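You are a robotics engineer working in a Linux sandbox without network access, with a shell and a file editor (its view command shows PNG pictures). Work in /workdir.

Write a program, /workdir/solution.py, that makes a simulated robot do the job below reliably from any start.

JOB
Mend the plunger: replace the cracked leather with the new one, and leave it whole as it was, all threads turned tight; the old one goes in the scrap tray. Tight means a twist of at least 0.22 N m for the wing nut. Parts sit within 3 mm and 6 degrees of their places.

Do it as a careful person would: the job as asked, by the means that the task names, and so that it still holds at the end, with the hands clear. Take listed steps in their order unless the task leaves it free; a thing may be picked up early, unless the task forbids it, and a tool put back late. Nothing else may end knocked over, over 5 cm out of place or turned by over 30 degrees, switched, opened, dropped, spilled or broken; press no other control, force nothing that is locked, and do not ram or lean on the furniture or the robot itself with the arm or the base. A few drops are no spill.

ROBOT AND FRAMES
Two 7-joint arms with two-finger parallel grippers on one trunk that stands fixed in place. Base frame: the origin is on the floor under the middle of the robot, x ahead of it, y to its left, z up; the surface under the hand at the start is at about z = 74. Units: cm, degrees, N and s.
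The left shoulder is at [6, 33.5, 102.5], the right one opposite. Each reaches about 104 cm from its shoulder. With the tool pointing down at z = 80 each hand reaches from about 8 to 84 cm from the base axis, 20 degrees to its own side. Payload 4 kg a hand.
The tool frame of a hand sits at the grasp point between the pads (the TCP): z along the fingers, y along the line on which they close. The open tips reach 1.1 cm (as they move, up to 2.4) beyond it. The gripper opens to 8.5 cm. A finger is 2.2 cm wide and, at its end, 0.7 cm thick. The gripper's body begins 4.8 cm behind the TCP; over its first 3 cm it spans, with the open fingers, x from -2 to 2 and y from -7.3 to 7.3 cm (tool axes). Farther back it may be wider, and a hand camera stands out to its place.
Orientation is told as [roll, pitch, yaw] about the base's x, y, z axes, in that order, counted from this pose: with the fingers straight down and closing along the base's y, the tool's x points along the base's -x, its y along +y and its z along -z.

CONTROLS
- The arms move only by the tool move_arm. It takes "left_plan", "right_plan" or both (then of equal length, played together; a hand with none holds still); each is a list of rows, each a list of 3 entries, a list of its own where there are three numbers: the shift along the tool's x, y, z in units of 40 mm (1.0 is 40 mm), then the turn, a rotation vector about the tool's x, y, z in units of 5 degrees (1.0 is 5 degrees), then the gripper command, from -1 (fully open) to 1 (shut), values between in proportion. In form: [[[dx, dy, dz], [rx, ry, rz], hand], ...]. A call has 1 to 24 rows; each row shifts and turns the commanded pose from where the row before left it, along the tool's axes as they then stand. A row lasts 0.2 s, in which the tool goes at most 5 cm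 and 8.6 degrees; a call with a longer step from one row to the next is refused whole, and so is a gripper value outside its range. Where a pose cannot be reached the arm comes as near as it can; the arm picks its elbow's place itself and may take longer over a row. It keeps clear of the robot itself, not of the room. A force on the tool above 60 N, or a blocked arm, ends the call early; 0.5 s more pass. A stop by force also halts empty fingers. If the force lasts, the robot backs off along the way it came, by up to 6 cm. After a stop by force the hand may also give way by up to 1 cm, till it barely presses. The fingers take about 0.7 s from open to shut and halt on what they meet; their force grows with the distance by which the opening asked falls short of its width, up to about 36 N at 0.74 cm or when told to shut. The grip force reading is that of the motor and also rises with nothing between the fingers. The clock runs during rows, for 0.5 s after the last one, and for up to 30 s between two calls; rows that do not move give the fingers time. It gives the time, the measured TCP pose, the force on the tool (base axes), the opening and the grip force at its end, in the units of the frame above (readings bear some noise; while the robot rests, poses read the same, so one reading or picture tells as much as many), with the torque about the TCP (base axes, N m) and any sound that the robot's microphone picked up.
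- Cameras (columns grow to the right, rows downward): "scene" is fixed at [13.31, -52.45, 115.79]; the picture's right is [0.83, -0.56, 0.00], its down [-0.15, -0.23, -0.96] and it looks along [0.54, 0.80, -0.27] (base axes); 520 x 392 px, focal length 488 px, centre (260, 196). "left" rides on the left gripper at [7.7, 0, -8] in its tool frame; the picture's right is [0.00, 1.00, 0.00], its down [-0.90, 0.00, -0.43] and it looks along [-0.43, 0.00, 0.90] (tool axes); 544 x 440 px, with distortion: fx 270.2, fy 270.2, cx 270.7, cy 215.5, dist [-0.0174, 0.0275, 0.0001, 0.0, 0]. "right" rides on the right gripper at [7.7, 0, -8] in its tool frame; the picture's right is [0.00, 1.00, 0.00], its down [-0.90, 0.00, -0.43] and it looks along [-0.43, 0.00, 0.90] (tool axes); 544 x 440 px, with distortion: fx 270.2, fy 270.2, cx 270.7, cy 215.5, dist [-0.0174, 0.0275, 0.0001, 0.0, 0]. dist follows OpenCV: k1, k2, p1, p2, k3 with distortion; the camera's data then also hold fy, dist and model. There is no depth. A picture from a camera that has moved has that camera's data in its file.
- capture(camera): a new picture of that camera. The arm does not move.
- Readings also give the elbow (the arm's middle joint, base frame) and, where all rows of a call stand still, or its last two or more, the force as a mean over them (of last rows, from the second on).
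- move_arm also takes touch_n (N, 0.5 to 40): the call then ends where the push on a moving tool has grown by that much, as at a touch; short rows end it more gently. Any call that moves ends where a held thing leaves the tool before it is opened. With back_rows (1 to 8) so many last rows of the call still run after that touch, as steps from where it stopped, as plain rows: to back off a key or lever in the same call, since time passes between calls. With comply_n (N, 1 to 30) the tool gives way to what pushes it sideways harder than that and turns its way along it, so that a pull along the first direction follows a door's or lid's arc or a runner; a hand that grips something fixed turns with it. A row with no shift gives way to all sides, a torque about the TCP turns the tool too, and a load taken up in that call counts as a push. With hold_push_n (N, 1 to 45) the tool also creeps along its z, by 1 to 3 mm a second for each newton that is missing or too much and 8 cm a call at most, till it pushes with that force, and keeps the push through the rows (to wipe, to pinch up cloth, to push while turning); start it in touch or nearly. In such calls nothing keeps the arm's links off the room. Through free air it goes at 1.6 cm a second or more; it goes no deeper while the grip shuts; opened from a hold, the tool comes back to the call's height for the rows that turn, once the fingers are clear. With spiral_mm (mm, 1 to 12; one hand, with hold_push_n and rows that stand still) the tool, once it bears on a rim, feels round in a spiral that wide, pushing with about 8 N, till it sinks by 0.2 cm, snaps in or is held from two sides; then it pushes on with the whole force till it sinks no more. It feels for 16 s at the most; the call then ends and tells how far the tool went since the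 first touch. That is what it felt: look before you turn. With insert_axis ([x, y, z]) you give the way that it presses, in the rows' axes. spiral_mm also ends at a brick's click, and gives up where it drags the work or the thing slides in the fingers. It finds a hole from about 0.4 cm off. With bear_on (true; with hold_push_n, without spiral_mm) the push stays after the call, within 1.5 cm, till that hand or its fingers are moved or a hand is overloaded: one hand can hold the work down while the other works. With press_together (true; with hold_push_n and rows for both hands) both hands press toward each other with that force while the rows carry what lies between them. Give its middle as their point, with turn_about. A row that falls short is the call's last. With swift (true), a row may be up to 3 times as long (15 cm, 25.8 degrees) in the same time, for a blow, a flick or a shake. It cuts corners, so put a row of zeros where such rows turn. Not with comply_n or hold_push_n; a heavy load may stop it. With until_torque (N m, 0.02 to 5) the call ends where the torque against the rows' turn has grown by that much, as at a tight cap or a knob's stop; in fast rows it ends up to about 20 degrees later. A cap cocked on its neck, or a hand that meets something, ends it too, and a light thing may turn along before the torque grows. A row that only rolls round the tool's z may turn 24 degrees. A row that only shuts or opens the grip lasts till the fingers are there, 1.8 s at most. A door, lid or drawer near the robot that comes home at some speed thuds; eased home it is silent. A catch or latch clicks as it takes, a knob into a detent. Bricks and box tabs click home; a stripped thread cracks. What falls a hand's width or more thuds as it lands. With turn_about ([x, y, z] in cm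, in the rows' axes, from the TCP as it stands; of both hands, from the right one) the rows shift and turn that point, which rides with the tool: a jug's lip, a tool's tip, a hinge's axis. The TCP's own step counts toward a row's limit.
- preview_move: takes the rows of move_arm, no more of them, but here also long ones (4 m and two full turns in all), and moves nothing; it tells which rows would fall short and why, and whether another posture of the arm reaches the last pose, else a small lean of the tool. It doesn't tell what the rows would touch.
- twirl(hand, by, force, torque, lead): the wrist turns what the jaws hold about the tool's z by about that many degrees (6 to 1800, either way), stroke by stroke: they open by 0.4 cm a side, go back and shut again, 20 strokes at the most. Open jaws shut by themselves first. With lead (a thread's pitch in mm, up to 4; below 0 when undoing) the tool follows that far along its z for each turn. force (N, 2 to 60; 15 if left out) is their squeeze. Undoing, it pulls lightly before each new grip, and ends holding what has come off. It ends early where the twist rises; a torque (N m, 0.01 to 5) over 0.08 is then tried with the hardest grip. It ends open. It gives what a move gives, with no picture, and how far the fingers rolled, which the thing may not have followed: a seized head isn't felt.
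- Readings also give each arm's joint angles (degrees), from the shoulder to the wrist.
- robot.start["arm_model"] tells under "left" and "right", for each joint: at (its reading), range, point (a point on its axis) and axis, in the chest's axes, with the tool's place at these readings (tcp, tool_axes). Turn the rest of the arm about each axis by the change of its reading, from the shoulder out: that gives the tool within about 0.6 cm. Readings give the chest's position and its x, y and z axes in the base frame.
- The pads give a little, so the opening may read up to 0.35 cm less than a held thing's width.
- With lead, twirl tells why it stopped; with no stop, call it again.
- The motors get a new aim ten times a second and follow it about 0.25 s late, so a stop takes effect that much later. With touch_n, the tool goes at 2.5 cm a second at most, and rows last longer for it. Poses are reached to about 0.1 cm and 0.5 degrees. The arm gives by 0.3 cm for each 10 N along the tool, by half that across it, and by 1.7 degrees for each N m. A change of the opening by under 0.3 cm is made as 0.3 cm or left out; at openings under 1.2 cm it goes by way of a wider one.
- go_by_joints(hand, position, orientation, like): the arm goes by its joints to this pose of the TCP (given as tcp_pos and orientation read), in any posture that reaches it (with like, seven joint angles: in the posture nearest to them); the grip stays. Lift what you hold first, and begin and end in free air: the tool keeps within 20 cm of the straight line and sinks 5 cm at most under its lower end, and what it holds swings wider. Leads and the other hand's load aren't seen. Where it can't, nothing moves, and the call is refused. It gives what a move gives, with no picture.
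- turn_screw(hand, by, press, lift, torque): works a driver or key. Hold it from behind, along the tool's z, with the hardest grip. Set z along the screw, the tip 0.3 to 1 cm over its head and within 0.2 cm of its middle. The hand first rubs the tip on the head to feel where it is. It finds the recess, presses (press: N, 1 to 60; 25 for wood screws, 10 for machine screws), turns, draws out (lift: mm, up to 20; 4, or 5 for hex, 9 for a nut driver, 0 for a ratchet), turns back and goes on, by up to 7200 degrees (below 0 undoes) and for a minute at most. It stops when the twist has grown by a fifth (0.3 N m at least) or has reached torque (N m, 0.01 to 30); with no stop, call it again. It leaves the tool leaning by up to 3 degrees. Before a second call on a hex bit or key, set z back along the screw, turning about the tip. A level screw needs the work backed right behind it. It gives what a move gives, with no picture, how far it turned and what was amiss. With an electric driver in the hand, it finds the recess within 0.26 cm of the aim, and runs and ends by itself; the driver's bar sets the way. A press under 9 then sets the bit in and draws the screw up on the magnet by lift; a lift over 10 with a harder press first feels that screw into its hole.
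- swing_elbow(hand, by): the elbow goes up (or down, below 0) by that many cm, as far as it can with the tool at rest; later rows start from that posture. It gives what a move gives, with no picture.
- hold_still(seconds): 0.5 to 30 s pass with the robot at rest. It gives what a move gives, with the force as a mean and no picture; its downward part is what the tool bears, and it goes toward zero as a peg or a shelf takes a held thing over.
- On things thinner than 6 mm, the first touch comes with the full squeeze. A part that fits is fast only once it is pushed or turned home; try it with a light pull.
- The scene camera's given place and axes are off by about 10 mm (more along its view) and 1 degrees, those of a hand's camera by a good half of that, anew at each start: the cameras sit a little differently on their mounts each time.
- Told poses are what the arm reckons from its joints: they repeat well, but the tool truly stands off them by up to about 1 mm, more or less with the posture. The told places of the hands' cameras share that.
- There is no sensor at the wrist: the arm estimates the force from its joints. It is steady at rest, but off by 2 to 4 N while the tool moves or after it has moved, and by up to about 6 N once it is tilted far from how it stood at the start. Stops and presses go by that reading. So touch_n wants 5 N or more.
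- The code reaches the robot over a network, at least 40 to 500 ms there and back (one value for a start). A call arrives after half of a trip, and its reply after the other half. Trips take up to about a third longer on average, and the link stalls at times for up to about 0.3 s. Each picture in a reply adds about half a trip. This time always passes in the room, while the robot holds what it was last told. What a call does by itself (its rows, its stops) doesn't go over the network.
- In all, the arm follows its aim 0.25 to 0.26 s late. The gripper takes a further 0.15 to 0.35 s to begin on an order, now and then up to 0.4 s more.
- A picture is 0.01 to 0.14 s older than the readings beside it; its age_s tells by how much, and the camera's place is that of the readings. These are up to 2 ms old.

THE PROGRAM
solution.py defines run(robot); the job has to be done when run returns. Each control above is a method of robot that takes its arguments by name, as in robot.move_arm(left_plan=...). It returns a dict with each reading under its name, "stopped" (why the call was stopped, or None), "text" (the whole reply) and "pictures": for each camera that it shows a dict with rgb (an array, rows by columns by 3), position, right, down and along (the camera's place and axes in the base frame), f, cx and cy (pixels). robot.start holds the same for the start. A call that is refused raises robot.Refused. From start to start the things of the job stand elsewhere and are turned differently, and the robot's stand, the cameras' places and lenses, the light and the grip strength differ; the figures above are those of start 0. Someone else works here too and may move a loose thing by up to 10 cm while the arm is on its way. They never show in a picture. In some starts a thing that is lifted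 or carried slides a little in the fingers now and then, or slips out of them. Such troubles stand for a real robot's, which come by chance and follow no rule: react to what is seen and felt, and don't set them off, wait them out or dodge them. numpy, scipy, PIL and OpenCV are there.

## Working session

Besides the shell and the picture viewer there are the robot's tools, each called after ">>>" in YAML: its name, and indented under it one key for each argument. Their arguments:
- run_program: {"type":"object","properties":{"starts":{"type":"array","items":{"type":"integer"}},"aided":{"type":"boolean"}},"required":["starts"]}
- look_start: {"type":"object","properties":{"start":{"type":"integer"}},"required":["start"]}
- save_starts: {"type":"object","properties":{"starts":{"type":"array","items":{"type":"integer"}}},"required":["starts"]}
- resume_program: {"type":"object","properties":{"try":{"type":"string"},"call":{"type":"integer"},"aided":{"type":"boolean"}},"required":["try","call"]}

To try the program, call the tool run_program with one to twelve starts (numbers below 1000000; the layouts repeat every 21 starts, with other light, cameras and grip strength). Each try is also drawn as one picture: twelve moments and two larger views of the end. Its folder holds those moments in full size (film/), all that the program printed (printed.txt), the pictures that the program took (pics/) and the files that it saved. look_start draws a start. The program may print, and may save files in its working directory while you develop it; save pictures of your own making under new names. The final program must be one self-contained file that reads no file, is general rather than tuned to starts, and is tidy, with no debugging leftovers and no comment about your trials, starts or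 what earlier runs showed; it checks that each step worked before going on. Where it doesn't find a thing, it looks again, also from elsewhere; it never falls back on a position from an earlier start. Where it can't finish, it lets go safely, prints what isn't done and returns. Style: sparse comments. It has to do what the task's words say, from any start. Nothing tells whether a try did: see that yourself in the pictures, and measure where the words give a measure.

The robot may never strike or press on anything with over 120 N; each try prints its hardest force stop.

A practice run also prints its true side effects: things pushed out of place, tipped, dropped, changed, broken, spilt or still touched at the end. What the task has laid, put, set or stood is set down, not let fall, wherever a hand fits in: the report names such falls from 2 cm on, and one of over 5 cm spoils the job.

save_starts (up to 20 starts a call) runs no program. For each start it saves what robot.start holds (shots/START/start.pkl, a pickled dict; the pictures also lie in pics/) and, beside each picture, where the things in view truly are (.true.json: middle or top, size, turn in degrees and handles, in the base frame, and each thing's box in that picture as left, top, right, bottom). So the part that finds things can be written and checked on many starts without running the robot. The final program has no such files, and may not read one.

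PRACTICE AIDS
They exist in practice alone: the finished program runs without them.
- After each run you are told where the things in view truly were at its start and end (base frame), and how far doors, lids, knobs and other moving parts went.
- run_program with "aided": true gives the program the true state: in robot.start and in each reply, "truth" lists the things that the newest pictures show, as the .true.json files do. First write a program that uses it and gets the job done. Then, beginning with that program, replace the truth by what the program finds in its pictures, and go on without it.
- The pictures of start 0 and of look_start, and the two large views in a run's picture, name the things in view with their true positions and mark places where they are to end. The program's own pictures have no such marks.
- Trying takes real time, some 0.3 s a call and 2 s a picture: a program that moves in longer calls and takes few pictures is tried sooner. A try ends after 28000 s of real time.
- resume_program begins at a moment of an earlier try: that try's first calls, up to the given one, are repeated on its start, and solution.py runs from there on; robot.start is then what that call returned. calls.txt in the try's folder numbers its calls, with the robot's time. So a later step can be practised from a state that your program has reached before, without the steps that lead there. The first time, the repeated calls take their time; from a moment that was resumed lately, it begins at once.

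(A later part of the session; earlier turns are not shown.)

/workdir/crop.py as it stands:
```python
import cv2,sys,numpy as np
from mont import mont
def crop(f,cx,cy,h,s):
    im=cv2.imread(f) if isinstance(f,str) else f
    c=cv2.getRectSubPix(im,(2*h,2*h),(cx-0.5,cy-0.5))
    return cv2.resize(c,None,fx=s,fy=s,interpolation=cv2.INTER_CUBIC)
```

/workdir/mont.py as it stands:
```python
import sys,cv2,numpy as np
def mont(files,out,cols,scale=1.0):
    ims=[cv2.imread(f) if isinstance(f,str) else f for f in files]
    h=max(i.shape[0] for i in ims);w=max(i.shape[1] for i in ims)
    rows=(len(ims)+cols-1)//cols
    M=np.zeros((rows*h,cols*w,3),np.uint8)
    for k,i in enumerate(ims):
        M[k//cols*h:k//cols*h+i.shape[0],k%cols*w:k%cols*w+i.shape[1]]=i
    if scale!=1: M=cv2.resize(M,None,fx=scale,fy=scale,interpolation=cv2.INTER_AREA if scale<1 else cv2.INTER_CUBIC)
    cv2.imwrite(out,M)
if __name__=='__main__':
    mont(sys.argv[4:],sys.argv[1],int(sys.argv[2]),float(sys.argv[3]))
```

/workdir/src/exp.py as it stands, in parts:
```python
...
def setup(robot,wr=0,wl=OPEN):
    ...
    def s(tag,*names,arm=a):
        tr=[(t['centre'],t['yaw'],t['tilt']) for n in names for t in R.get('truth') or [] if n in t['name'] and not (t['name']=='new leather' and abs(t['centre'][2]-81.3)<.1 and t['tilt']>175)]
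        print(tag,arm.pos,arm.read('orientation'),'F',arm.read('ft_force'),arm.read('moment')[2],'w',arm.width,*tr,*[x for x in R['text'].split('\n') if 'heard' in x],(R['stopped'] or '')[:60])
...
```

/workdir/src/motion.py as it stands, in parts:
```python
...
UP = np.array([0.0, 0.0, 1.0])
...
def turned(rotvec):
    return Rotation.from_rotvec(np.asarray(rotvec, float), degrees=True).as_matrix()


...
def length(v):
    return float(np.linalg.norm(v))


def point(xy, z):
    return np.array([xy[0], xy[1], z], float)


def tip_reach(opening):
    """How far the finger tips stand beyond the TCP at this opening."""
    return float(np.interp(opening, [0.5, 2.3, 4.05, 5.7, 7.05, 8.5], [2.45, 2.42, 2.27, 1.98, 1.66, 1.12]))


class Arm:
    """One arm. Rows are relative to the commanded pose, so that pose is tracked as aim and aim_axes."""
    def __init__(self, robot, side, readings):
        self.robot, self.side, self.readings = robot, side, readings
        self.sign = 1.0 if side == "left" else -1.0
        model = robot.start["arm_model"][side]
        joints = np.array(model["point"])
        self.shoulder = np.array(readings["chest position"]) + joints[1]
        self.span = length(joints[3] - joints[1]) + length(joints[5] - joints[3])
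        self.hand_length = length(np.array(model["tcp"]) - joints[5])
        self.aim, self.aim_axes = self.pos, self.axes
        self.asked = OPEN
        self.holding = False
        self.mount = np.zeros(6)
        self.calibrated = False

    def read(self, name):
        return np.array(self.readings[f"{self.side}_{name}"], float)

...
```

View /workdir/v/a.png

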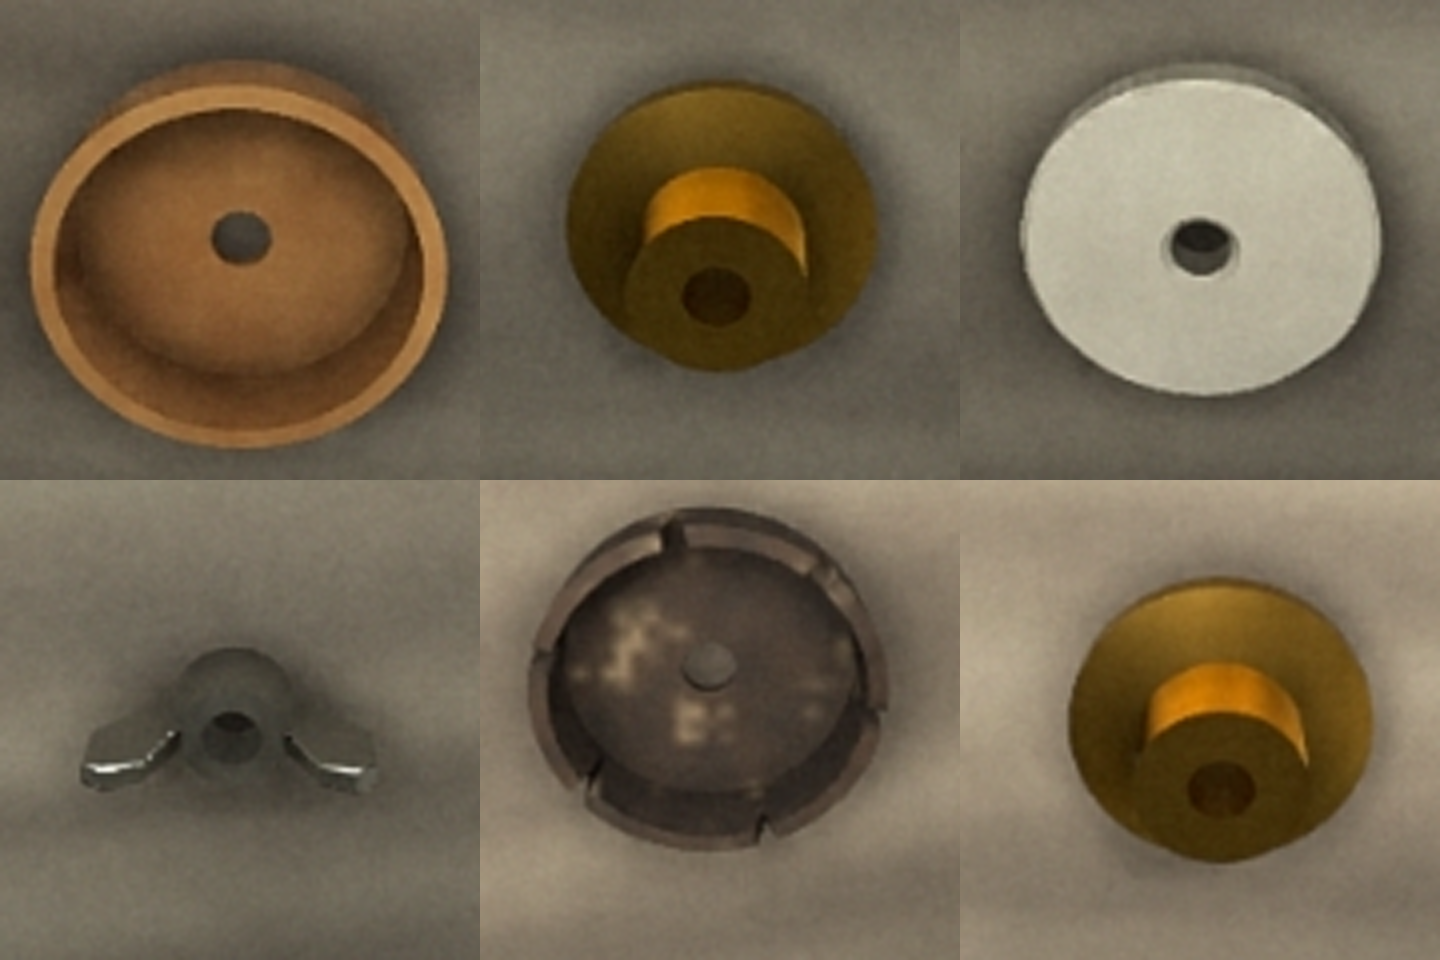

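```bash
cd /workdir && cat > src/vision.py <<'EOF'


def sample(image, pixels):
    pixels = np.asarray(pixels, np.float32)
    flat = pixels.reshape(-1, pixels.shape[-2], 2)
    values = cv2.remap(image, flat, None, cv2.INTER_LINEAR, borderMode=cv2.BORDER_REPLICATE)
    return values.reshape(pixels.shape[:-1] + image.shape[2:])


def blur(image, sigma):
    return cv2.GaussianBlur(image, (0, 0), sigma)


def ramp(value, low, high):
    return np.clip((value - low) / (high - low), 0, 1)


def grid(*axes):
    return np.stack(np.meshgrid(*axes, indexing="ij"), -1)


class View:
    """A picture from a hand camera, its colours taken relative to the table's."""

    def __init__(self, arm, picture):
        self.arm, self.lens = arm, picture
        self.frame = np.array([picture["right"], picture["down"], picture["along"]], float)
        rgb = picture["rgb"].astype(np.float32)
        self.clear = self.beside_gripper(rgb.shape[:2])
        upper = rgb[:len(rgb) * 2 // 3:4, ::4].reshape(-1, 3)
        self.image = blur(rgb / np.median(upper, axis=0).astype(np.float32), 0.7)
        self.slopes = np.dstack([cv2.Sobel(self.image, -1, *order, scale=1 / 8) for order in ((1, 0), (0, 1))])
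        self.grain = float(np.median(np.linalg.norm(self.slopes[::4, ::4], axis=2)))

    @property
    def eye(self):
        return np.array(self.lens["position"], float) + self.arm.mount[:3] @ self.frame

    def project(self, points):
        local = (points - self.eye) @ (turned(self.arm.mount[3:]) @ self.frame).T
        depth = np.maximum(local[..., 2], 0.5)
        x, y = local[..., 0] / depth, local[..., 1] / depth
        k1, k2, p1, p2, k3 = self.lens.get("dist", np.zeros(5))
        r2 = np.minimum(x * x + y * y, 3.0)
        gain = 1 + r2 * (k1 + r2 * (k2 + r2 * k3)) + 2 * (p1 * y + p2 * x)
        return np.stack([self.lens["cx"] + self.lens["f"] * (x * gain + p2 * r2),
                         self.lens["cy"] + self.lens.get("fy", self.lens["f"]) * (y * gain + p1 * r2)], -1)

    def beside_gripper(self, size):
        """1 where the picture shows the room, 0 at its border and on the gripper."""
        half, tip = self.arm.width / 2, tip_reach(self.arm.width)
        boxes = [([-1.2, 1.2], [half - 0.15, half + 0.9], [tip - 3.9, tip + 0.1]),
                 ([-0.9, 0.9], [half + 0.5, half + 1.6], [tip - 5.5, tip - 0.4]),
                 ([-2.0, 2.0], [half - 0.1, half + 3.2], [-6.5, tip - 4.2]),
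                 ([-2.0, 2.0], [0.0, 6.0], [-7.0, -4.2])]
        mask = np.zeros(size, np.float32)
        mask[4:-4, 4:-4] = 1
        for box in boxes:
            for side in (1, -1):
                corners = self.arm.pos + (grid(*box).reshape(-1, 3) * [1, side, 1]) @ self.arm.axes.T
                cv2.fillConvexPoly(mask, cv2.convexHull(self.project(corners).astype(np.int32)), 0)
        return mask

    def trace(self, points, tangents):
        """Where edge points show, and the directions across their edges."""
        pixels = self.project(points)
        along = self.project(points + 0.02 * tangents) - pixels
        return pixels, along[..., ::-1] * [1, -1] / (np.linalg.norm(along, axis=-1, keepdims=True) + 1e-9)

    def edges_near(self, pixels, normals, reach, image=None):
        """The best edge across each pixel: its distance, and its contrast against the grain."""
        steps = np.arange(-reach - 1.5, reach + 1.6, 0.5)
        lines = pixels[:, None] + steps[:, None] * normals[:, None]
        aside = (normals[:, ::-1] * [1, -1])[:, None]
        image = self.image if image is None else image
        strips = np.atleast_3d(sum(sample(image, lines + k * aside) for k in (-1.5, 0, 1.5))) / 3
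        slope = np.linalg.norm(strips[:, 4:] - strips[:, :-4], axis=2) / 2 / self.grain
        before, here, after = slope[:, :-2], slope[:, 1:-1], slope[:, 2:]
        peaks = here * (here > before) * (here >= after)
        best = np.arange(len(pixels)), np.argmax(peaks / (1 + (1.5 * steps[3:-3] / reach) ** 2), axis=1)
        nudge = (after - before)[best] / np.maximum((2 * here - before - after)[best], 1e-6) / 4
        return steps[3:-3][best[1]] + np.clip(nudge, -0.25, 0.25), peaks[best]


def ring(radius, height):
    angles = np.linspace(0, 2 * np.pi, int(20 + 16 * radius))
    return np.stack([radius * np.cos(angles), radius * np.sin(angles), np.full_like(angles, height)], -1)


def chain(corners, step):
    corners = np.array(corners, float)
    legs = [np.linspace(a, b, int(length(b - a) / step) + 2)[:-1] for a, b in zip(corners, corners[1:])]
    return np.vstack(legs + [corners[-1:]])


class Shape:
    """A thing's sharp edges, and its body as a lathe profile of (radius, height) to tell which are hidden."""

    CELL = 0.025

    def __init__(self, edges, profile):
        self.points = np.vstack([(e[1:] + e[:-1]) / 2 for e in edges])
        steps = np.vstack([np.diff(e, axis=0) for e in edges])
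        self.tangents = steps / np.linalg.norm(steps, axis=1, keepdims=True)
        cells = (np.array(profile) / self.CELL).round().astype(np.int32) + 1
        body = cv2.fillPoly(np.zeros(cells.max(0)[::-1] + 2, np.uint8), [cells], 1)
        self.body = cv2.erode(body, np.ones((3, 3), np.uint8))

    def shown(self, view, pos, axes):
        """The edge points and tangents, in the thing's own frame, that this view can see."""
        rays = (view.eye - pos) @ axes - self.points
        rays /= np.linalg.norm(rays, axis=1, keepdims=True)
        way = self.points[:, None] + np.geomspace(0.05, 20, 60)[:, None] * rays[:, None]
        cells = np.stack([way[..., 2], np.hypot(way[..., 0], way[..., 1])], -1) / self.CELL + 1.5
        rows, columns = np.clip(cells.astype(int), 0, np.array(self.body.shape) - 1).transpose(2, 0, 1)
        keep = ~self.body[rows, columns].any(1)
        keep &= sample(view.clear, view.project(pos + self.points @ axes.T)) > 0.9
        return self.points[keep], self.tangents[keep]


def align(sights, place, start, spread, reaches, cue=None):
    """Fits parameters so that the shapes' edges lie on those in the pictures.

    sights are (view, shape) pairs, place turns the parameters into a pose, spread is how far each may be off.
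    Returns the parameters and, for each sight, the share of its edges that were met.
    """
    values = np.array(start, float)
    for reach in reaches:
        pos, axes = place(values)
        pairs = []
        for view, shape in sights:
            points, tangents = shape.shown(view, pos, axes)
            if len(points) < 8:
                return values, np.zeros(len(sights))
            pixels, normals = view.trace(pos + points @ axes.T, tangents @ axes.T)
            shift, contrast = view.edges_near(pixels, normals, reach, cue and cue(view))
            pairs.append((view, points, pixels + shift[:, None] * normals, normals, ramp(contrast, 1.0, 2.5)))

        def misses(trial):
            pos, axes = place(trial)
            return [((view.project(pos + points @ axes.T) - found) * normals).sum(1)
                    for view, points, found, normals, _ in pairs]

        weights = np.concatenate([pair[-1] for pair in pairs])
        trust = weights
        for scale in (reach, reach / 2, reach / 4):
            values = least_squares(lambda v: np.r_[trust * np.concatenate(misses(v)), 2 * (v - start) / spread],
                                   values, method="lm", x_scale=spread, max_nfev=5 * (len(values) + 1)).x
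            trust = weights / np.sqrt(1 + (2 * np.concatenate(misses(values)) / scale) ** 2)
    return values, np.array([np.mean(pair[-1] * (abs(miss) < 1.0)) for pair, miss in zip(pairs, misses(values))])
EOF
cat > dev.py <<'EOF'
import pickle,sys,time,glob,os
from mont import mont
from crop import crop
for _f in ['motion','vision','parts']:
    if os.path.exists(f'/workdir/src/{_f}.py'): exec(open(f'/workdir/src/{_f}.py').read())
np.set_printoptions(suppress=True,precision=2,linewidth=200)
def load(r): return pickle.load(open(f'/workdir/runs/{r}/log.pkl','rb'))
class FakeRobot:
    def __init__(s,st): s.start=st
def arms_of(L):
    R=dict(L['start']); return {s:Arm(FakeRobot(L['start']),s,R) for s in('left','right')}
def view_of(A,p):
    a=A[p['cam']]; a.readings.update(p['now']); return View(a,p['pic'])
def truth(p,name):
    for t in p['truth'] or []:
        if t['name']==name and not(name=='new leather' and abs(t['centre'][2]-81.3)<0.2 and t['tilt']>170): return t
def draw(view,items,half=None,scale=3,text=None,mask=False):
    im=np.ascontiguousarray(view.lens['rgb'][:,:,::-1])
    if mask: im=(im*(0.6+0.4*view.clear[...,None])+(1-view.clear[...,None])*[60,0,0]).astype(np.uint8)
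    big=cv2.resize(im,None,fx=scale,fy=scale,interpolation=cv2.INTER_CUBIC); c=None
    for shape,pos,axes in items:
        P,T=shape.shown(view,pos,axes); px=(view.project(pos+P@axes.T)+0.5)*scale-0.5
        if c is None: c=(view.project(pos+shape.points.mean(0)@axes.T)+0.5)*scale
        for q in px: cv2.circle(big,(int(q[0]*16),int(q[1]*16)),14,(0,255,0),-1,cv2.LINE_AA,4)
    if half: big=cv2.getRectSubPix(big,(int(2*half*scale),)*2,(int(c[0]),int(c[1])))
    if text: cv2.putText(big,text,(3,14),0,0.5,(0,0,255),1,cv2.LINE_AA)
    return big
RUNS=['017_start1','018_start2','018_start3','018_start5','018_start6','018_start7','018_start9']
EOF
cat > t1.py <<'EOF'
from dev import *
def blue(v):
    r,g,b=np.log(v.image+0.05).transpose(2,0,1); return ramp(b-r,0.25,0.7)
def mk(w,d,h,r,hd):
    col=[(0,0),(2.9,0),(2.9,11.1),(2.6,11.2),(2.6,12.9),(2.4,13.1),(0,13.1)]
    plate=Shape([chain([(-d,-w+.5,h),(-d,w-.5,h)],.4),chain([(d,-w+.5,h),(d,w-.5,h)],.4),chain([(-d+.5,-w,h),(d-.5,-w,h)],.4),chain([(-d+.5,w,h),(d-.5,w,h)],.4)],col)
    return plate,Shape([ring(r,hd)],col)
plate,disc=mk(6.5,5,0.8,2.55,13.05)
ims=[]
for r in RUNS:
    L=load(r); A=arms_of(L); a=A['right']
    P=[p for p in L['pics'] if p['note'] in('cal','overview')][:6]
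    c=np.array(truth(P[0],'wing nut')['centre'][:2])
    V=[view_of(A,p) for p in P]
    def place(v): a.mount=v[3:]; return point(v,74),turned(v[2]*UP)
    t=time.time()
    st=np.r_[c+[0.8,-0.7],2,np.zeros(6)]; sp=np.array([5,5,20,.7,.7,.7,.7,.7,.7])
    v,s=align([(x,plate) for x in V],place,st,sp,[25,10],blue)
    print(r,v-np.r_[c,np.zeros(7)],s)
    v,s=align([(x,sh) for x in V for sh in(plate,disc)],place,v,sp,[6,3,2])
    print(r,v-np.r_[c,np.zeros(7)],s,time.time()-t)
    if r in RUNS[3:5]:
        V=[view_of(A,p) for p in P]
        ims+=[draw(V[k],[(disc,*place(v)),(plate,*place(v))],scale=3,mask=True)[200:1100,350:1250] for k in (2,3)]
mont(ims,'v/a.png',2)
EOF
python t1.py
```

```text
017_start1 [-0.02  0.04 -0.07  0.69  1.4  -2.46 -1.52  1.88  0.3 ] [0.25 0.44 0.74 0.42 0.81 0.42]
017_start1 [ 0.04  0.07 -0.04  0.43  1.04 -2.32 -1.02  1.36  0.04] [0.63 0.32 0.86 0.45 0.76 0.39 0.56 0.32 0.82 0.28 0.65 0.47] 0.27470970153808594
018_start2 [ 0.03  0.07 -0.01  0.96  0.76 -2.27 -1.95  0.92  0.77] [0.28 0.31 0.9  0.49 0.74 0.43]
018_start2 [ 0.05  0.09  0.39  0.52  0.53 -2.17 -1.7   0.04  0.51] [0.62 0.33 0.81 0.35 0.69 0.36 0.71 0.32 0.74 0.31 0.62 0.46] 0.26084208488464355
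018_start3 [-0.05 -0.1  -0.23  0.58  0.88 -3.87 -1.67  1.23  0.56] [0.27 0.46 0.78 0.5  0.87 0.71]
018_start3 [-0.07 -0.04 -0.67  0.35  0.49 -3.86 -1.19  0.85 -0.05] [0.72 0.19 0.6  0.28 0.73 0.43 0.81 0.35 0.59 0.39 0.81 0.37] 0.2608160972595215
018_start5 [ 0.01  0.   -0.21  0.36  1.97 -3.68 -1.18  1.29  0.76] [0.26 0.31 0.91 0.49 0.73 0.39]
018_start5 [ 0.01  0.03 -0.5   0.09  1.6  -3.49 -0.78  0.81  0.18] [0.66 0.2  0.74 0.33 0.79 0.45 0.69 0.49 0.54 0.35 0.56 0.51] 0.2792820930480957
018_start6 [ 0.05  0.02 -0.5   1.16  1.47 -2.49 -1.96  0.73  0.7 ] [0.26 0.44 0.87 0.49 0.82 0.4 ]
018_start6 [ 0.02  0.05 -0.05  0.92  1.13 -2.37 -1.53  0.2   0.58] [0.62 0.2  0.86 0.31 0.69 0.21 0.44 0.28 0.51 0.34 0.65 0.34] 0.2687346935272217
018_start7 [ 0.08 -0.01 -0.31  0.8   1.77 -2.83 -1.56  0.9   0.42] [0.26 0.48 0.89 0.73 0.89 0.47]
018_start7 [ 0.03  0.02 -1.01  0.6   1.49 -2.74 -1.33  0.56 -0.16] [0.59 0.21 0.92 0.29 0.82 0.33 0.61 0.4  0.83 0.44 0.68 0.44] 0.2744622230529785
018_start9 [ 0.07  0.14 -0.49  1.29  1.27 -1.94 -1.66  1.9   0.17] [0.26 0.7  0.89 0.59 0.64 0.46]
018_start9 [ 0.1   0.17 -0.07  1.11  0.99 -1.8  -1.27  1.48  0.24] [0.62 0.25 0.6  0.37 0.81 0.35 0.56 0.25 0.85 0.41 0.69 0.32] 0.27211952209472656
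```

View /workdir/v/a.png

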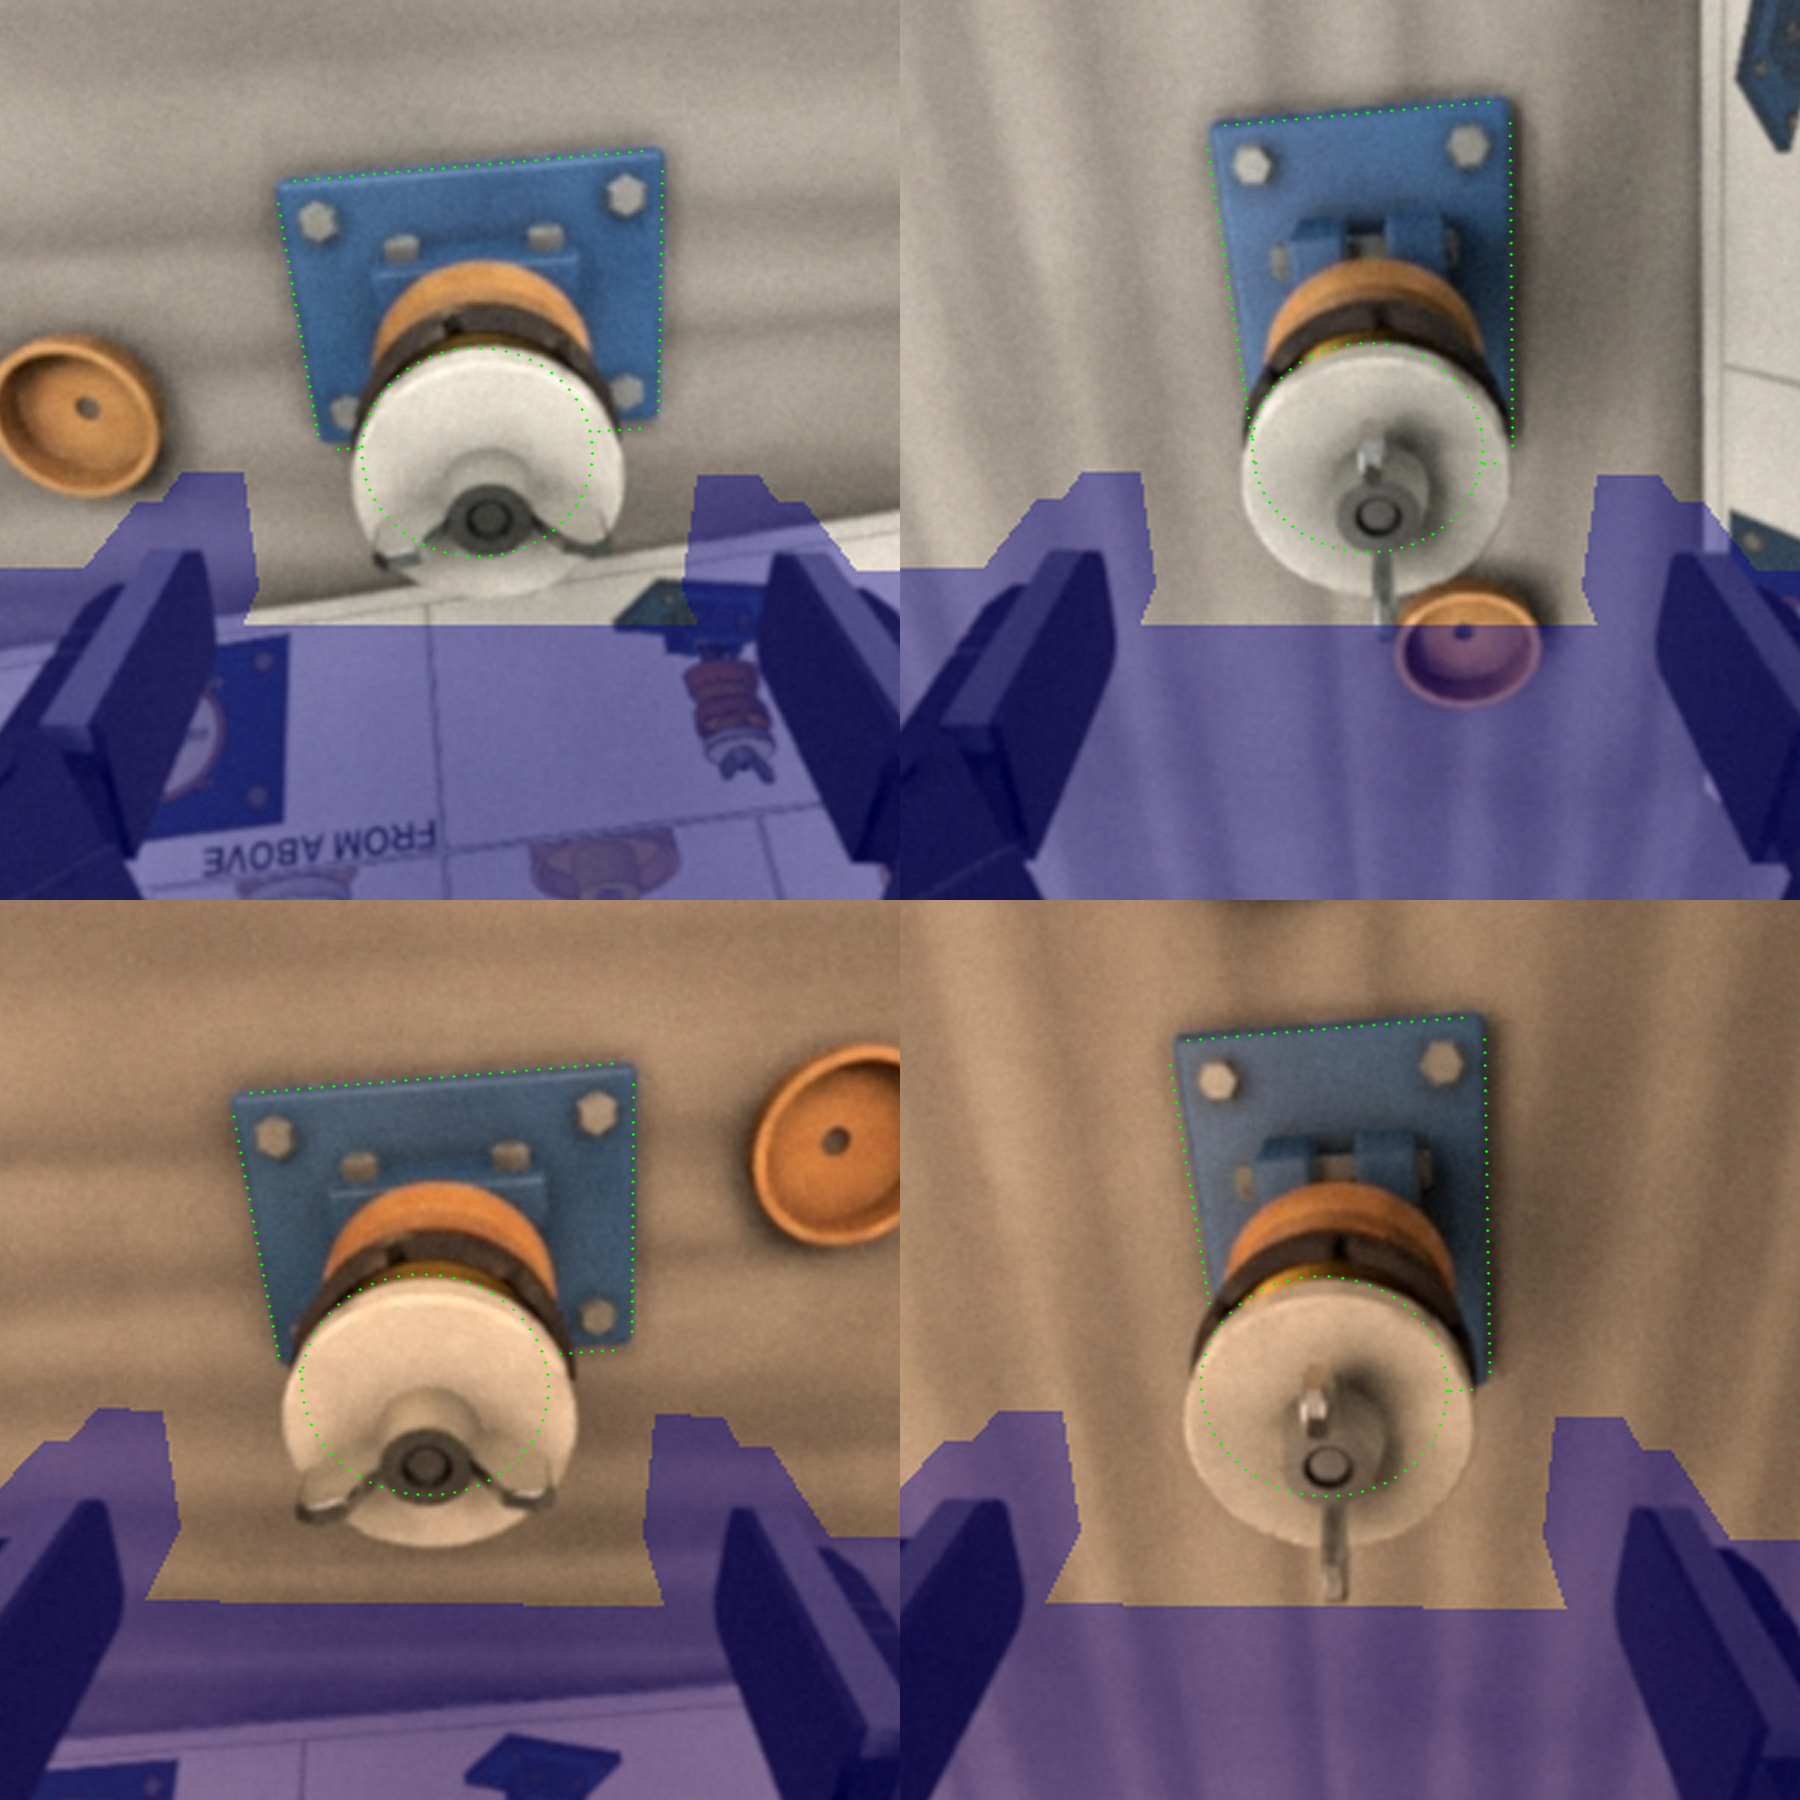

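```bash
cd /workdir && python - <<'EOF'
s=open('src/vision.py').read()
a=s.index('class Shape:'); b=s.index('def align(')
s=s[:a]+'''def lathe(profile, cell=0.025):
    """The test for lying inside a turned body with this outline of (radius, height)."""
    corners = (np.array(profile) / cell).round().astype(np.int32) + 1
    body = cv2.fillPoly(np.zeros(corners.max(0)[::-1] + 2, np.uint8), [corners], 1)
    body = cv2.erode(body, np.ones((3, 3), np.uint8)) > 0

    def inside(x, y, z):
        cells = [np.clip(v / cell + 1.5, 0, n - 1).astype(int) for v, n in zip((z, np.hypot(x, y)), body.shape)]
        return body[tuple(cells)]
    return inside


class Shape:
    """A thing's sharp edges, and a test for its inside to tell which of them are hidden."""

    def __init__(self, edges, inside):
        self.points = np.vstack([(e[1:] + e[:-1]) / 2 for e in edges])
        steps = np.vstack([np.diff(e, axis=0) for e in edges])
        self.tangents = steps / np.linalg.norm(steps, axis=1, keepdims=True)
        self.inside = inside

    def shown(self, view, pos, axes):
        """The edge points and tangents, in the thing's own frame, that this view can see."""
        rays = (view.eye - pos) @ axes - self.points
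        rays /= np.linalg.norm(rays, axis=1, keepdims=True)
        way = self.points[:, None] + np.geomspace(0.05, 20, 90)[:, None] * rays[:, None]
        keep = ~self.inside(*way.transpose(2, 0, 1)).any(1)
        keep &= sample(view.clear, view.project(pos + self.points @ axes.T)) > 0.9
        return self.points[keep], self.tangents[keep]


'''+s[b:]
s=s.replace("int(20 + 16 * radius))","25 if radius < 1.5 else 61)")
open('src/vision.py','w').write(s)
EOF
cat > t1.py <<'EOF'
from dev import *
def blue(v):
    r,g,b=np.log(v.image+0.05).transpose(2,0,1); return ramp(b-r,0.25,0.7)
def mk(w,d,h,r,hd):
    col=lathe([(0,0),(3.2,0),(3.2,11.1),(2.9,13.2),(0,13.2)])
    E=[]
    for z in (0,h):
        for s in(1,-1): E+=[chain([(s*d,-w+.5,z),(s*d,w-.5,z)],.4),chain([(-d+.5,s*w,z),(d-.5,s*w,z)],.4)]
    plate=Shape(E,lambda x,y,z:col(x,y,z)|((abs(x)<d)&(abs(y)<w)&(z<h)))
    return plate,Shape([ring(r,hd),ring(2.6,12.25),ring(0.8,14.1)],lathe([(0,12.2),(2.6,12.2),(2.6,13.0),(2.5,13.1),(0,13.1)]))
D=[]
for r in RUNS:
    L=load(r); A=arms_of(L); a=A['right']
    P=[p for p in L['pics'] if p['note'] in('cal','overview')][:6]
    c=np.array(truth(P[0],'wing nut')['centre'][:2])
    D.append((r,A,a,P,c,[view_of(A,p) for p in P]))
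for g in [(6,4.5,0.6,2.6,13.0),(6,4.5,1.0,2.6,13.0),(6,4.5,0.8,2.6,13.0)]:
  plate,disc=mk(*g); print(g)
  ims=[]
  for r,A,a,P,c,V in D:
    def place(v): a.mount=v[3:]; return point(v,74),turned(v[2]*UP)
    t=time.time()
    st=np.r_[c+[0.8,-0.7],2,np.zeros(6)]; sp=np.array([5,5,20,.7,.7,.7,.7,.7,.7])
    v0,s=align([(x,plate) for x in V],place,st,sp,[25,10],blue)
    v,s=align([(x,sh) for x in V for sh in(plate,disc)],place,v0,sp,[8,4,2,2])
    print(r,v-np.r_[c,np.zeros(7)],(v0-v)[3:],s[::2].mean().round(2),s[1::2].mean().round(2))
    if r in RUNS[3:5]:
        V=[view_of(A,p) for p in P]
        ims+=[draw(V[k],[(disc,*place(v)),(plate,*place(v))],scale=2,mask=True)[130:880,100:950] for k in ([2] if r==RUNS[3] else [3])]
mont(ims,'v/a.png',2)
EOF
python t1.py
```

```text
(6, 4.5, 0.6, 2.6, 13.0)
017_start1 [-0.06  0.03 -0.36 -0.04  0.25 -0.12 -0.19  0.53 -0.55] [0.01 0.   0.06 0.19 0.06 0.14] 0.87 0.75
018_start2 [ 0.01  0.06 -0.16  0.07 -0.2   0.21 -0.76 -0.72  0.11] [ 0.12 -0.07 -0.09  0.2   0.25  0.14] 0.87 0.81
018_start3 [-0.09 -0.05 -0.45 -0.21 -0.26 -1.34 -0.43 -0.25 -0.29] [0.03 0.02 0.02 0.22 0.14 0.27] 0.89 0.74
018_start5 [-0.01  0.01 -0.12 -0.43  0.62 -1.02  0.56 -0.24  0.28] [ 0.    0.16 -0.17 -0.3   0.1  -0.24] 0.85 0.71
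018_start6 [-0.01  0.03 -0.36  0.53  0.23 -0.08 -0.46 -0.43  0.37] [-0.05  0.06 -0.01  0.06 -0.05  0.02] 0.87 0.69
018_start7 [ 0.02  0.   -0.26  0.1   0.54 -0.38 -0.04 -0.41  0.02] [-0.04  0.01 -0.03  0.07 -0.01 -0.14] 0.88 0.8
018_start9 [ 0.03  0.11 -0.18  0.69  0.05  0.46  0.04  0.85  0.13] [-0.05  0.03 -0.06 -0.05 -0.08 -0.22] 0.85 0.76
(6, 4.5, 1.0, 2.6, 13.0)
017_start1 [-0.05  0.03 -0.05 -0.06  0.15 -0.08  0.22  0.5  -0.22] [-0.02  0.42 -0.33 -0.57  0.01 -0.28] 0.81 0.76
018_start2 [ 0.    0.06 -0.    0.06 -0.25  0.14 -0.59 -0.76  0.15] [ 0.06  0.34 -0.36 -0.4   0.18 -0.13] 0.85 0.8
018_start3 [-0.08 -0.05 -0.03 -0.24 -0.39 -1.32  0.04 -0.33  0.08] [ 0.02  0.48 -0.37 -0.62  0.15 -0.27] 0.85 0.73
018_start5 [-0.02  0.01 -0.07 -0.45  0.58 -1.13  0.68 -0.28  0.33] [-0.02  0.53 -0.41 -0.79  0.09 -0.42] 0.85 0.71
018_start6 [-0.01  0.02 -0.17  0.52  0.16 -0.14 -0.2  -0.44  0.56] [-0.1   0.45 -0.31 -0.53 -0.11 -0.32] 0.84 0.65
018_start7 [ 0.02  0.   -0.13  0.09  0.5  -0.46  0.08 -0.44  0.11] [-0.07  0.37 -0.31 -0.4  -0.05 -0.31] 0.86 0.79
018_start9 [ 0.02  0.11 -0.37  0.69  0.01  0.38  0.18  0.84  0.14] [-0.12  0.4  -0.34 -0.56 -0.18 -0.43] 0.81 0.77
(6, 4.5, 0.8, 2.6, 13.0)
017_start1 [-0.05  0.03 -0.17 -0.05  0.18 -0.07  0.11  0.53 -0.3 ] [-0.01  0.23 -0.17 -0.27  0.02 -0.15] 0.83 0.77
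018_start2 [ 0.    0.06 -0.03  0.07 -0.23  0.17 -0.68 -0.73  0.15] [ 0.08  0.15 -0.22 -0.14  0.2  -0.03] 0.87 0.8
018_start3 [-0.09 -0.04 -0.17 -0.23 -0.35 -1.32 -0.1  -0.3  -0.05] [ 0.04  0.27 -0.18 -0.28  0.16 -0.03] 0.86 0.74
018_start5 [-0.02  0.01 -0.15 -0.44  0.6  -1.09  0.6  -0.25  0.3 ] [-0.01  0.34 -0.28 -0.52  0.09 -0.32] 0.84 0.73
018_start6 [-0.01  0.03 -0.15  0.52  0.17 -0.11 -0.26 -0.43  0.52] [-0.07  0.27 -0.16 -0.3  -0.07 -0.19] 0.87 0.68
018_start7 [ 0.02  0.   -0.17  0.09  0.51 -0.42  0.05 -0.42  0.11] [-0.05  0.18 -0.18 -0.17 -0.03 -0.25] 0.89 0.81
018_start9 [ 0.03  0.12 -0.13  0.69  0.02  0.43  0.15  0.84  0.18] [-0.07  0.22 -0.2  -0.34 -0.11 -0.34] 0.85 0.78
```

View /workdir/v/a.png

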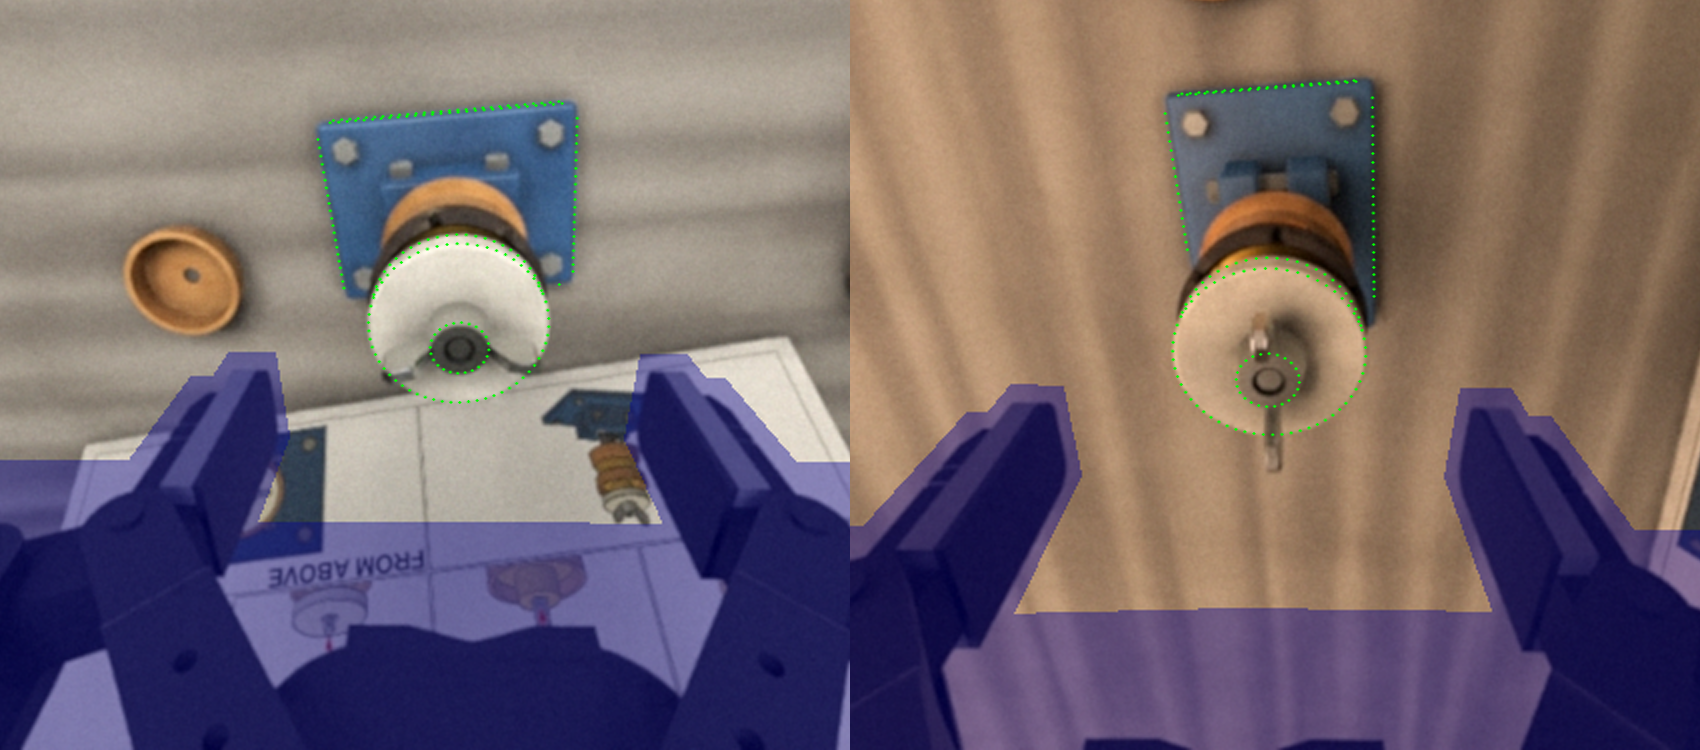

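```bash
cd /workdir && python - <<'EOF'
s=open('src/vision.py').read()
a=s.index('        boxes = ['); b=s.index('        mask = np.zeros(size')
s=s[:a]+'''        boxes = [([-1.1, 1.1], [half - 0.1, half + 0.8], [tip - 3.9, tip]),
                 ([-0.8, 0.8], [half + 0.5, half + 1.5], [tip - 5.5, tip - 0.6]),
                 ([-1.9, 1.9], [half, half + 2.6], [-6.5, tip - 4.8]),
                 ([-1.9, 1.9], [0.0, 6.0], [-7.0, -4.8])]
'''+s[b:]
s=s.replace("        self.grain =","        red, green, blue = np.log(self.image + 0.05).transpose(2, 0, 1)\n        self.light, self.redness, self.yellowness = green, red - green, green - blue\n        self.grain =")
open('src/vision.py','w').write(s)
EOF
cat > src/parts.py <<'EOF'


def turned_shape(profile, edges):
    return Shape([ring(*profile[k]) for k in edges], lathe(profile))


def plate_shape(depth=4.5, width=6.0, height=0.6):
    column = lathe([(0, 0), (3.2, 0), (3.2, 11.1), (2.9, 13.2), (0, 13.2)])
    edges = [chain([(depth, width, z), (-depth, width, z), (-depth, -width, z), (depth, -width, z), (depth, width, z)], 0.4)
             for z in (0, height)]
    return Shape(edges, lambda x, y, z: column(x, y, z) | ((abs(x) < depth) & (abs(y) < width) & (z < height)))


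def nut_shape():
    hub = [(0.45, 0), (0.95, 0), (0.78, 1.0), (0.45, 1.0)]
    wing = [(0.85, 0.1), (1.2, 0.25), (1.95, 1.2), (2.0, 2.1), (1.75, 2.3), (1.2, 2.0), (0.75, 1.0)]
    in_hub, in_wing = lathe(hub), lathe(wing)
    edges = [ring(*corner) for corner in hub[1:]]
    edges += [chain([(face, side * r, h) for r, h in wing], 0.2) for face in (-0.18, 0.18) for side in (-1, 1)]
    return Shape(edges, lambda x, y, z: in_hub(x, y, z) | (in_wing(0, y, z) & (abs(x) < 0.18)))


PLATE = plate_shape()
CROWN = turned_shape([(0, 12.25), (2.6, 12.25), (2.6, 13.0), (0.95, 13.1), (0.78, 14.1), (0, 14.1)], [1, 2, 4])
CUP = turned_shape([(0.48, 0), (2.6, 0), (2.83, 1.6), (2.5, 1.6), (2.35, 0.4), (0.48, 0.4)], [1, 2, 3, 5])
FOL = turned_shape([(0.48, 0), (2.3, 0), (2.3, 0.4), (1.2, 0.4), (1.2, 2.3), (0.48, 2.3)], [1, 2, 3, 4, 5])
DSC = turned_shape([(0.48, 0), (2.6, 0), (2.6, 0.82), (2.5, 0.9), (0.48, 0.85)], [1, 2, 4])
NUT = nut_shape()
EOF
cat >> dev.py <<'EOF'
def blue_(v): return ramp(-v.redness-v.yellowness,0.25,0.7)
def calibrated(r):
    L=load(r); A=arms_of(L); a=A['right']
    P=[p for p in L['pics'] if p['note'] in('cal','overview')][:6]
    c=np.array(truth(P[0],'wing nut')['centre'][:2]); V=[view_of(A,p) for p in P]
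    def place(v): a.mount=v[3:]; return point(v,74),turned(v[2]*UP)
    sp=np.array([5,5,20,.7,.7,.7,.7,.7,.7])
    v,s=align([(x,PLATE) for x in V],place,np.r_[c,np.zeros(7)],sp,[25,10],blue_)
    v,s=align([(x,sh) for x in V for sh in(PLATE,CROWN)],place,v,sp,[8,4,2,2]); place(v)
    return L,A,v[:2],c
EOF
cat > t2.py <<'EOF'
from dev import *
SH={'new leather':CUP,'cracked leather':CUP,'plunger follower':FOL,'nylon guide disc':DSC,'wing nut':NUT}
ims=[]
for r in RUNS:
    L,A,c,ct=calibrated(r)
    for p in L['pics']:
        if p['note'].startswith('table') and p['cam']=='right':
            n=p['note'][6:]; t=truth(p,n)
            if not t or t['tilt']>5: continue
            v=view_of(A,p); pos=point(t['centre'],t['foot_top_z'][0]); yaw=t['yaw']+90
            place=lambda q:(point(q,pos[2]),turned(q[2]*UP))
            q,s=align([(v,SH[n])],place,np.r_[pos[:2],yaw],np.array([1,1,10 if n=='wing nut' else .01]),[3,2,2])
            px=v.project(pos+ring(1.7 if n!='wing nut' else .6,.6)); 
            print(r,p['n'],n[:12].ljust(12),round(p['now']['right_tcp_pos'][2]),q-np.r_[pos[:2],yaw],s,np.array([np.percentile(sample(x,px),[10,50,90]) for x in(v.light,v.redness,v.yellowness)]).ravel(),round(v.grain,3))
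            if r=='017_start1' and p['n'] in(108,113,136,158,175) or r=='018_start9' and p['n']==158: ims.append(draw(v,[(SH[n],*place(q))],*((56,4) if n!='wing nut' else (44.8,5))))
mont(ims,'v/a.png',3)
EOF
python t2.py | sort -k3,3 -s
```

```text
017_start1 108 cracked leat 83 [-0.09 -0.02 -0.  ] [0.78] [-0.88 -0.83 -0.55  0.06  0.07  0.09 -0.01  0.01  0.08] 0.014
017_start1 111 new leather  92 [-0.12  0.06  0.  ] [1.] [-0.27 -0.21 -0.09  0.27  0.29  0.3   0.37  0.39  0.41] 0.017
017_start1 113 new leather  81 [-0.12  0.03 -0.  ] [0.87] [-0.24 -0.18 -0.09  0.28  0.29  0.32  0.4   0.42  0.43] 0.015
018_start3 98 new leather  93 [-0.19 -0.07 -0.  ] [1.] [-0.2  -0.1  -0.03  0.24  0.26  0.29  0.35  0.36  0.37] 0.016
018_start3 100 new leather  81 [-0.09 -0.08 -0.  ] [0.75] [-0.38 -0.22 -0.15  0.26  0.28  0.32  0.38  0.39  0.41] 0.013
018_start5 106 new leather  92 [ 0.04 -0.03  0.  ] [1.] [-0.4  -0.16 -0.08  0.26  0.27  0.3   0.37  0.39  0.4 ] 0.017
018_start5 108 new leather  81 [ 0.05 -0.06 -0.  ] [0.95] [-0.41 -0.18 -0.14  0.28  0.29  0.3   0.4   0.42  0.43] 0.016
018_start9 98 new leather  92 [-0.01  0.12  0.  ] [1.] [-0.41 -0.22 -0.07  0.28  0.3   0.33  0.35  0.37  0.42] 0.021
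018_start9 100 new leather  81 [0.01 0.1  0.  ] [0.96] [-0.44 -0.29 -0.12  0.28  0.3   0.32  0.39  0.41  0.43] 0.017
017_start1 80 nylon guide  83 [-0.08 -0.01 -0.  ] [0.81] [ 0.44  0.46  0.51 -0.04 -0.03 -0.03 -0.04 -0.03 -0.02] 0.013
017_start1 156 nylon guide  93 [-0.11  0.01 -0.  ] [0.89] [ 0.5   0.5   0.5  -0.1  -0.1  -0.1  -0.09 -0.06 -0.03] 0.017
017_start1 158 nylon guide  81 [-0.02  0.01 -0.  ] [0.9] [ 0.39  0.42  0.47 -0.06 -0.03 -0.02 -0.03 -0.02 -0.02] 0.012
018_start3 142 nylon guide  81 [-0.09 -0.02 -0.  ] [0.84] [ 0.28  0.37  0.43 -0.04 -0.04 -0.03 -0.03 -0.02 -0.01] 0.01
018_start5 142 nylon guide  81 [-0.01 -0.07 -0.  ] [0.81] [ 0.36  0.39  0.41 -0.06 -0.04 -0.02 -0.05 -0.02 -0.01] 0.013
018_start9 136 nylon guide  81 [ 0.03  0.14 -0.  ] [0.83] [ 0.44  0.47  0.53 -0.03 -0.03 -0.02 -0.03 -0.03 -0.02] 0.016
017_start1 94 plunger foll 83 [-0.01 -0.    0.  ] [0.83] [-1.04 -0.88 -0.29  0.2   0.21  0.23  0.82  0.98  1.1 ] 0.012
017_start1 134 plunger foll 93 [-0.09  0.01  0.  ] [0.9] [-1.17 -0.78  0.27  0.16  0.21  0.24  0.8   1.02  1.23] 0.017
017_start1 136 plunger foll 81 [ 0.01 -0.03  0.  ] [0.8] [-1.11 -0.95 -0.52  0.2   0.21  0.23  0.86  1.02  1.18] 0.013
018_start3 119 plunger foll 81 [0.01 0.07 0.  ] [0.81] [-1.14 -0.62  0.12  0.18  0.22  0.27  0.83  0.96  1.28] 0.011
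018_start3 123 plunger foll 81 [-0.03 -0.02 -0.  ] [0.87] [-1.16 -1.02 -0.35  0.22  0.23  0.25  0.9   1.09  1.25] 0.011
018_start5 125 plunger foll 81 [ 0.11 -0.08 -0.  ] [0.76] [-1.13 -0.88 -0.26  0.18  0.2   0.22  0.8   0.91  1.08] 0.014
018_start9 120 plunger foll 81 [0.07 0.07 0.  ] [0.75] [-0.94 -0.79 -0.38  0.21  0.23  0.24  0.94  1.18  1.31] 0.016
017_start1 63 wing nut     83 [ 0.   -0.02 -0.97] [0.71] [-0.79 -0.53 -0.45 -0.05 -0.03 -0.02 -0.05 -0.02 -0.  ] 0.013
017_start1 173 wing nut     93 [-0.13  0.    0.42] [0.82] [-0.45 -0.37 -0.34 -0.04 -0.03 -0.02 -0.06 -0.05 -0.03] 0.017
017_start1 175 wing nut     81 [ 0.03 -0.02 -0.21] [0.69] [-0.89 -0.58 -0.4  -0.04 -0.03 -0.01 -0.04 -0.    0.01] 0.013
018_start3 160 wing nut     92 [-0.16 -0.06 -2.43] [0.8] [-0.4  -0.33 -0.26 -0.03 -0.02 -0.02 -0.04 -0.03 -0.03] 0.014
018_start3 162 wing nut     81 [-0.   -0.07 -1.21] [0.78] [-0.94 -0.65 -0.52 -0.03 -0.01 -0.   -0.01  0.01  0.02] 0.01
018_start5 158 wing nut     93 [-0.06  0.02  0.32] [0.69] [-0.45 -0.4  -0.36 -0.05 -0.04 -0.02 -0.03 -0.02 -0.01] 0.017
018_start5 160 wing nut     81 [0.01 0.01 0.08] [0.72] [-0.89 -0.65 -0.51 -0.04 -0.03 -0.   -0.01  0.    0.01] 0.013
018_start9 151 wing nut     92 [-0.    0.11  1.68] [0.87] [-0.63 -0.39 -0.29 -0.03 -0.02 -0.   -0.05 -0.02 -0.01] 0.019
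018_start9 153 wing nut     81 [0.1  0.03 1.03] [0.78] [-0.07  0.15  0.26 -0.05 -0.04 -0.03 -0.05 -0.04 -0.02] 0.015
018_start9 156 wing nut     92 [0.04 0.04 0.19] [0.83] [-0.51 -0.32 -0.28 -0.04 -0.02 -0.01 -0.04 -0.02 -0.01] 0.019
018_start9 158 wing nut     81 [ 0.07  0.04 -0.07] [0.73] [-0.85 -0.59 -0.45 -0.04 -0.03 -0.02  0.    0.01  0.02] 0.015
```

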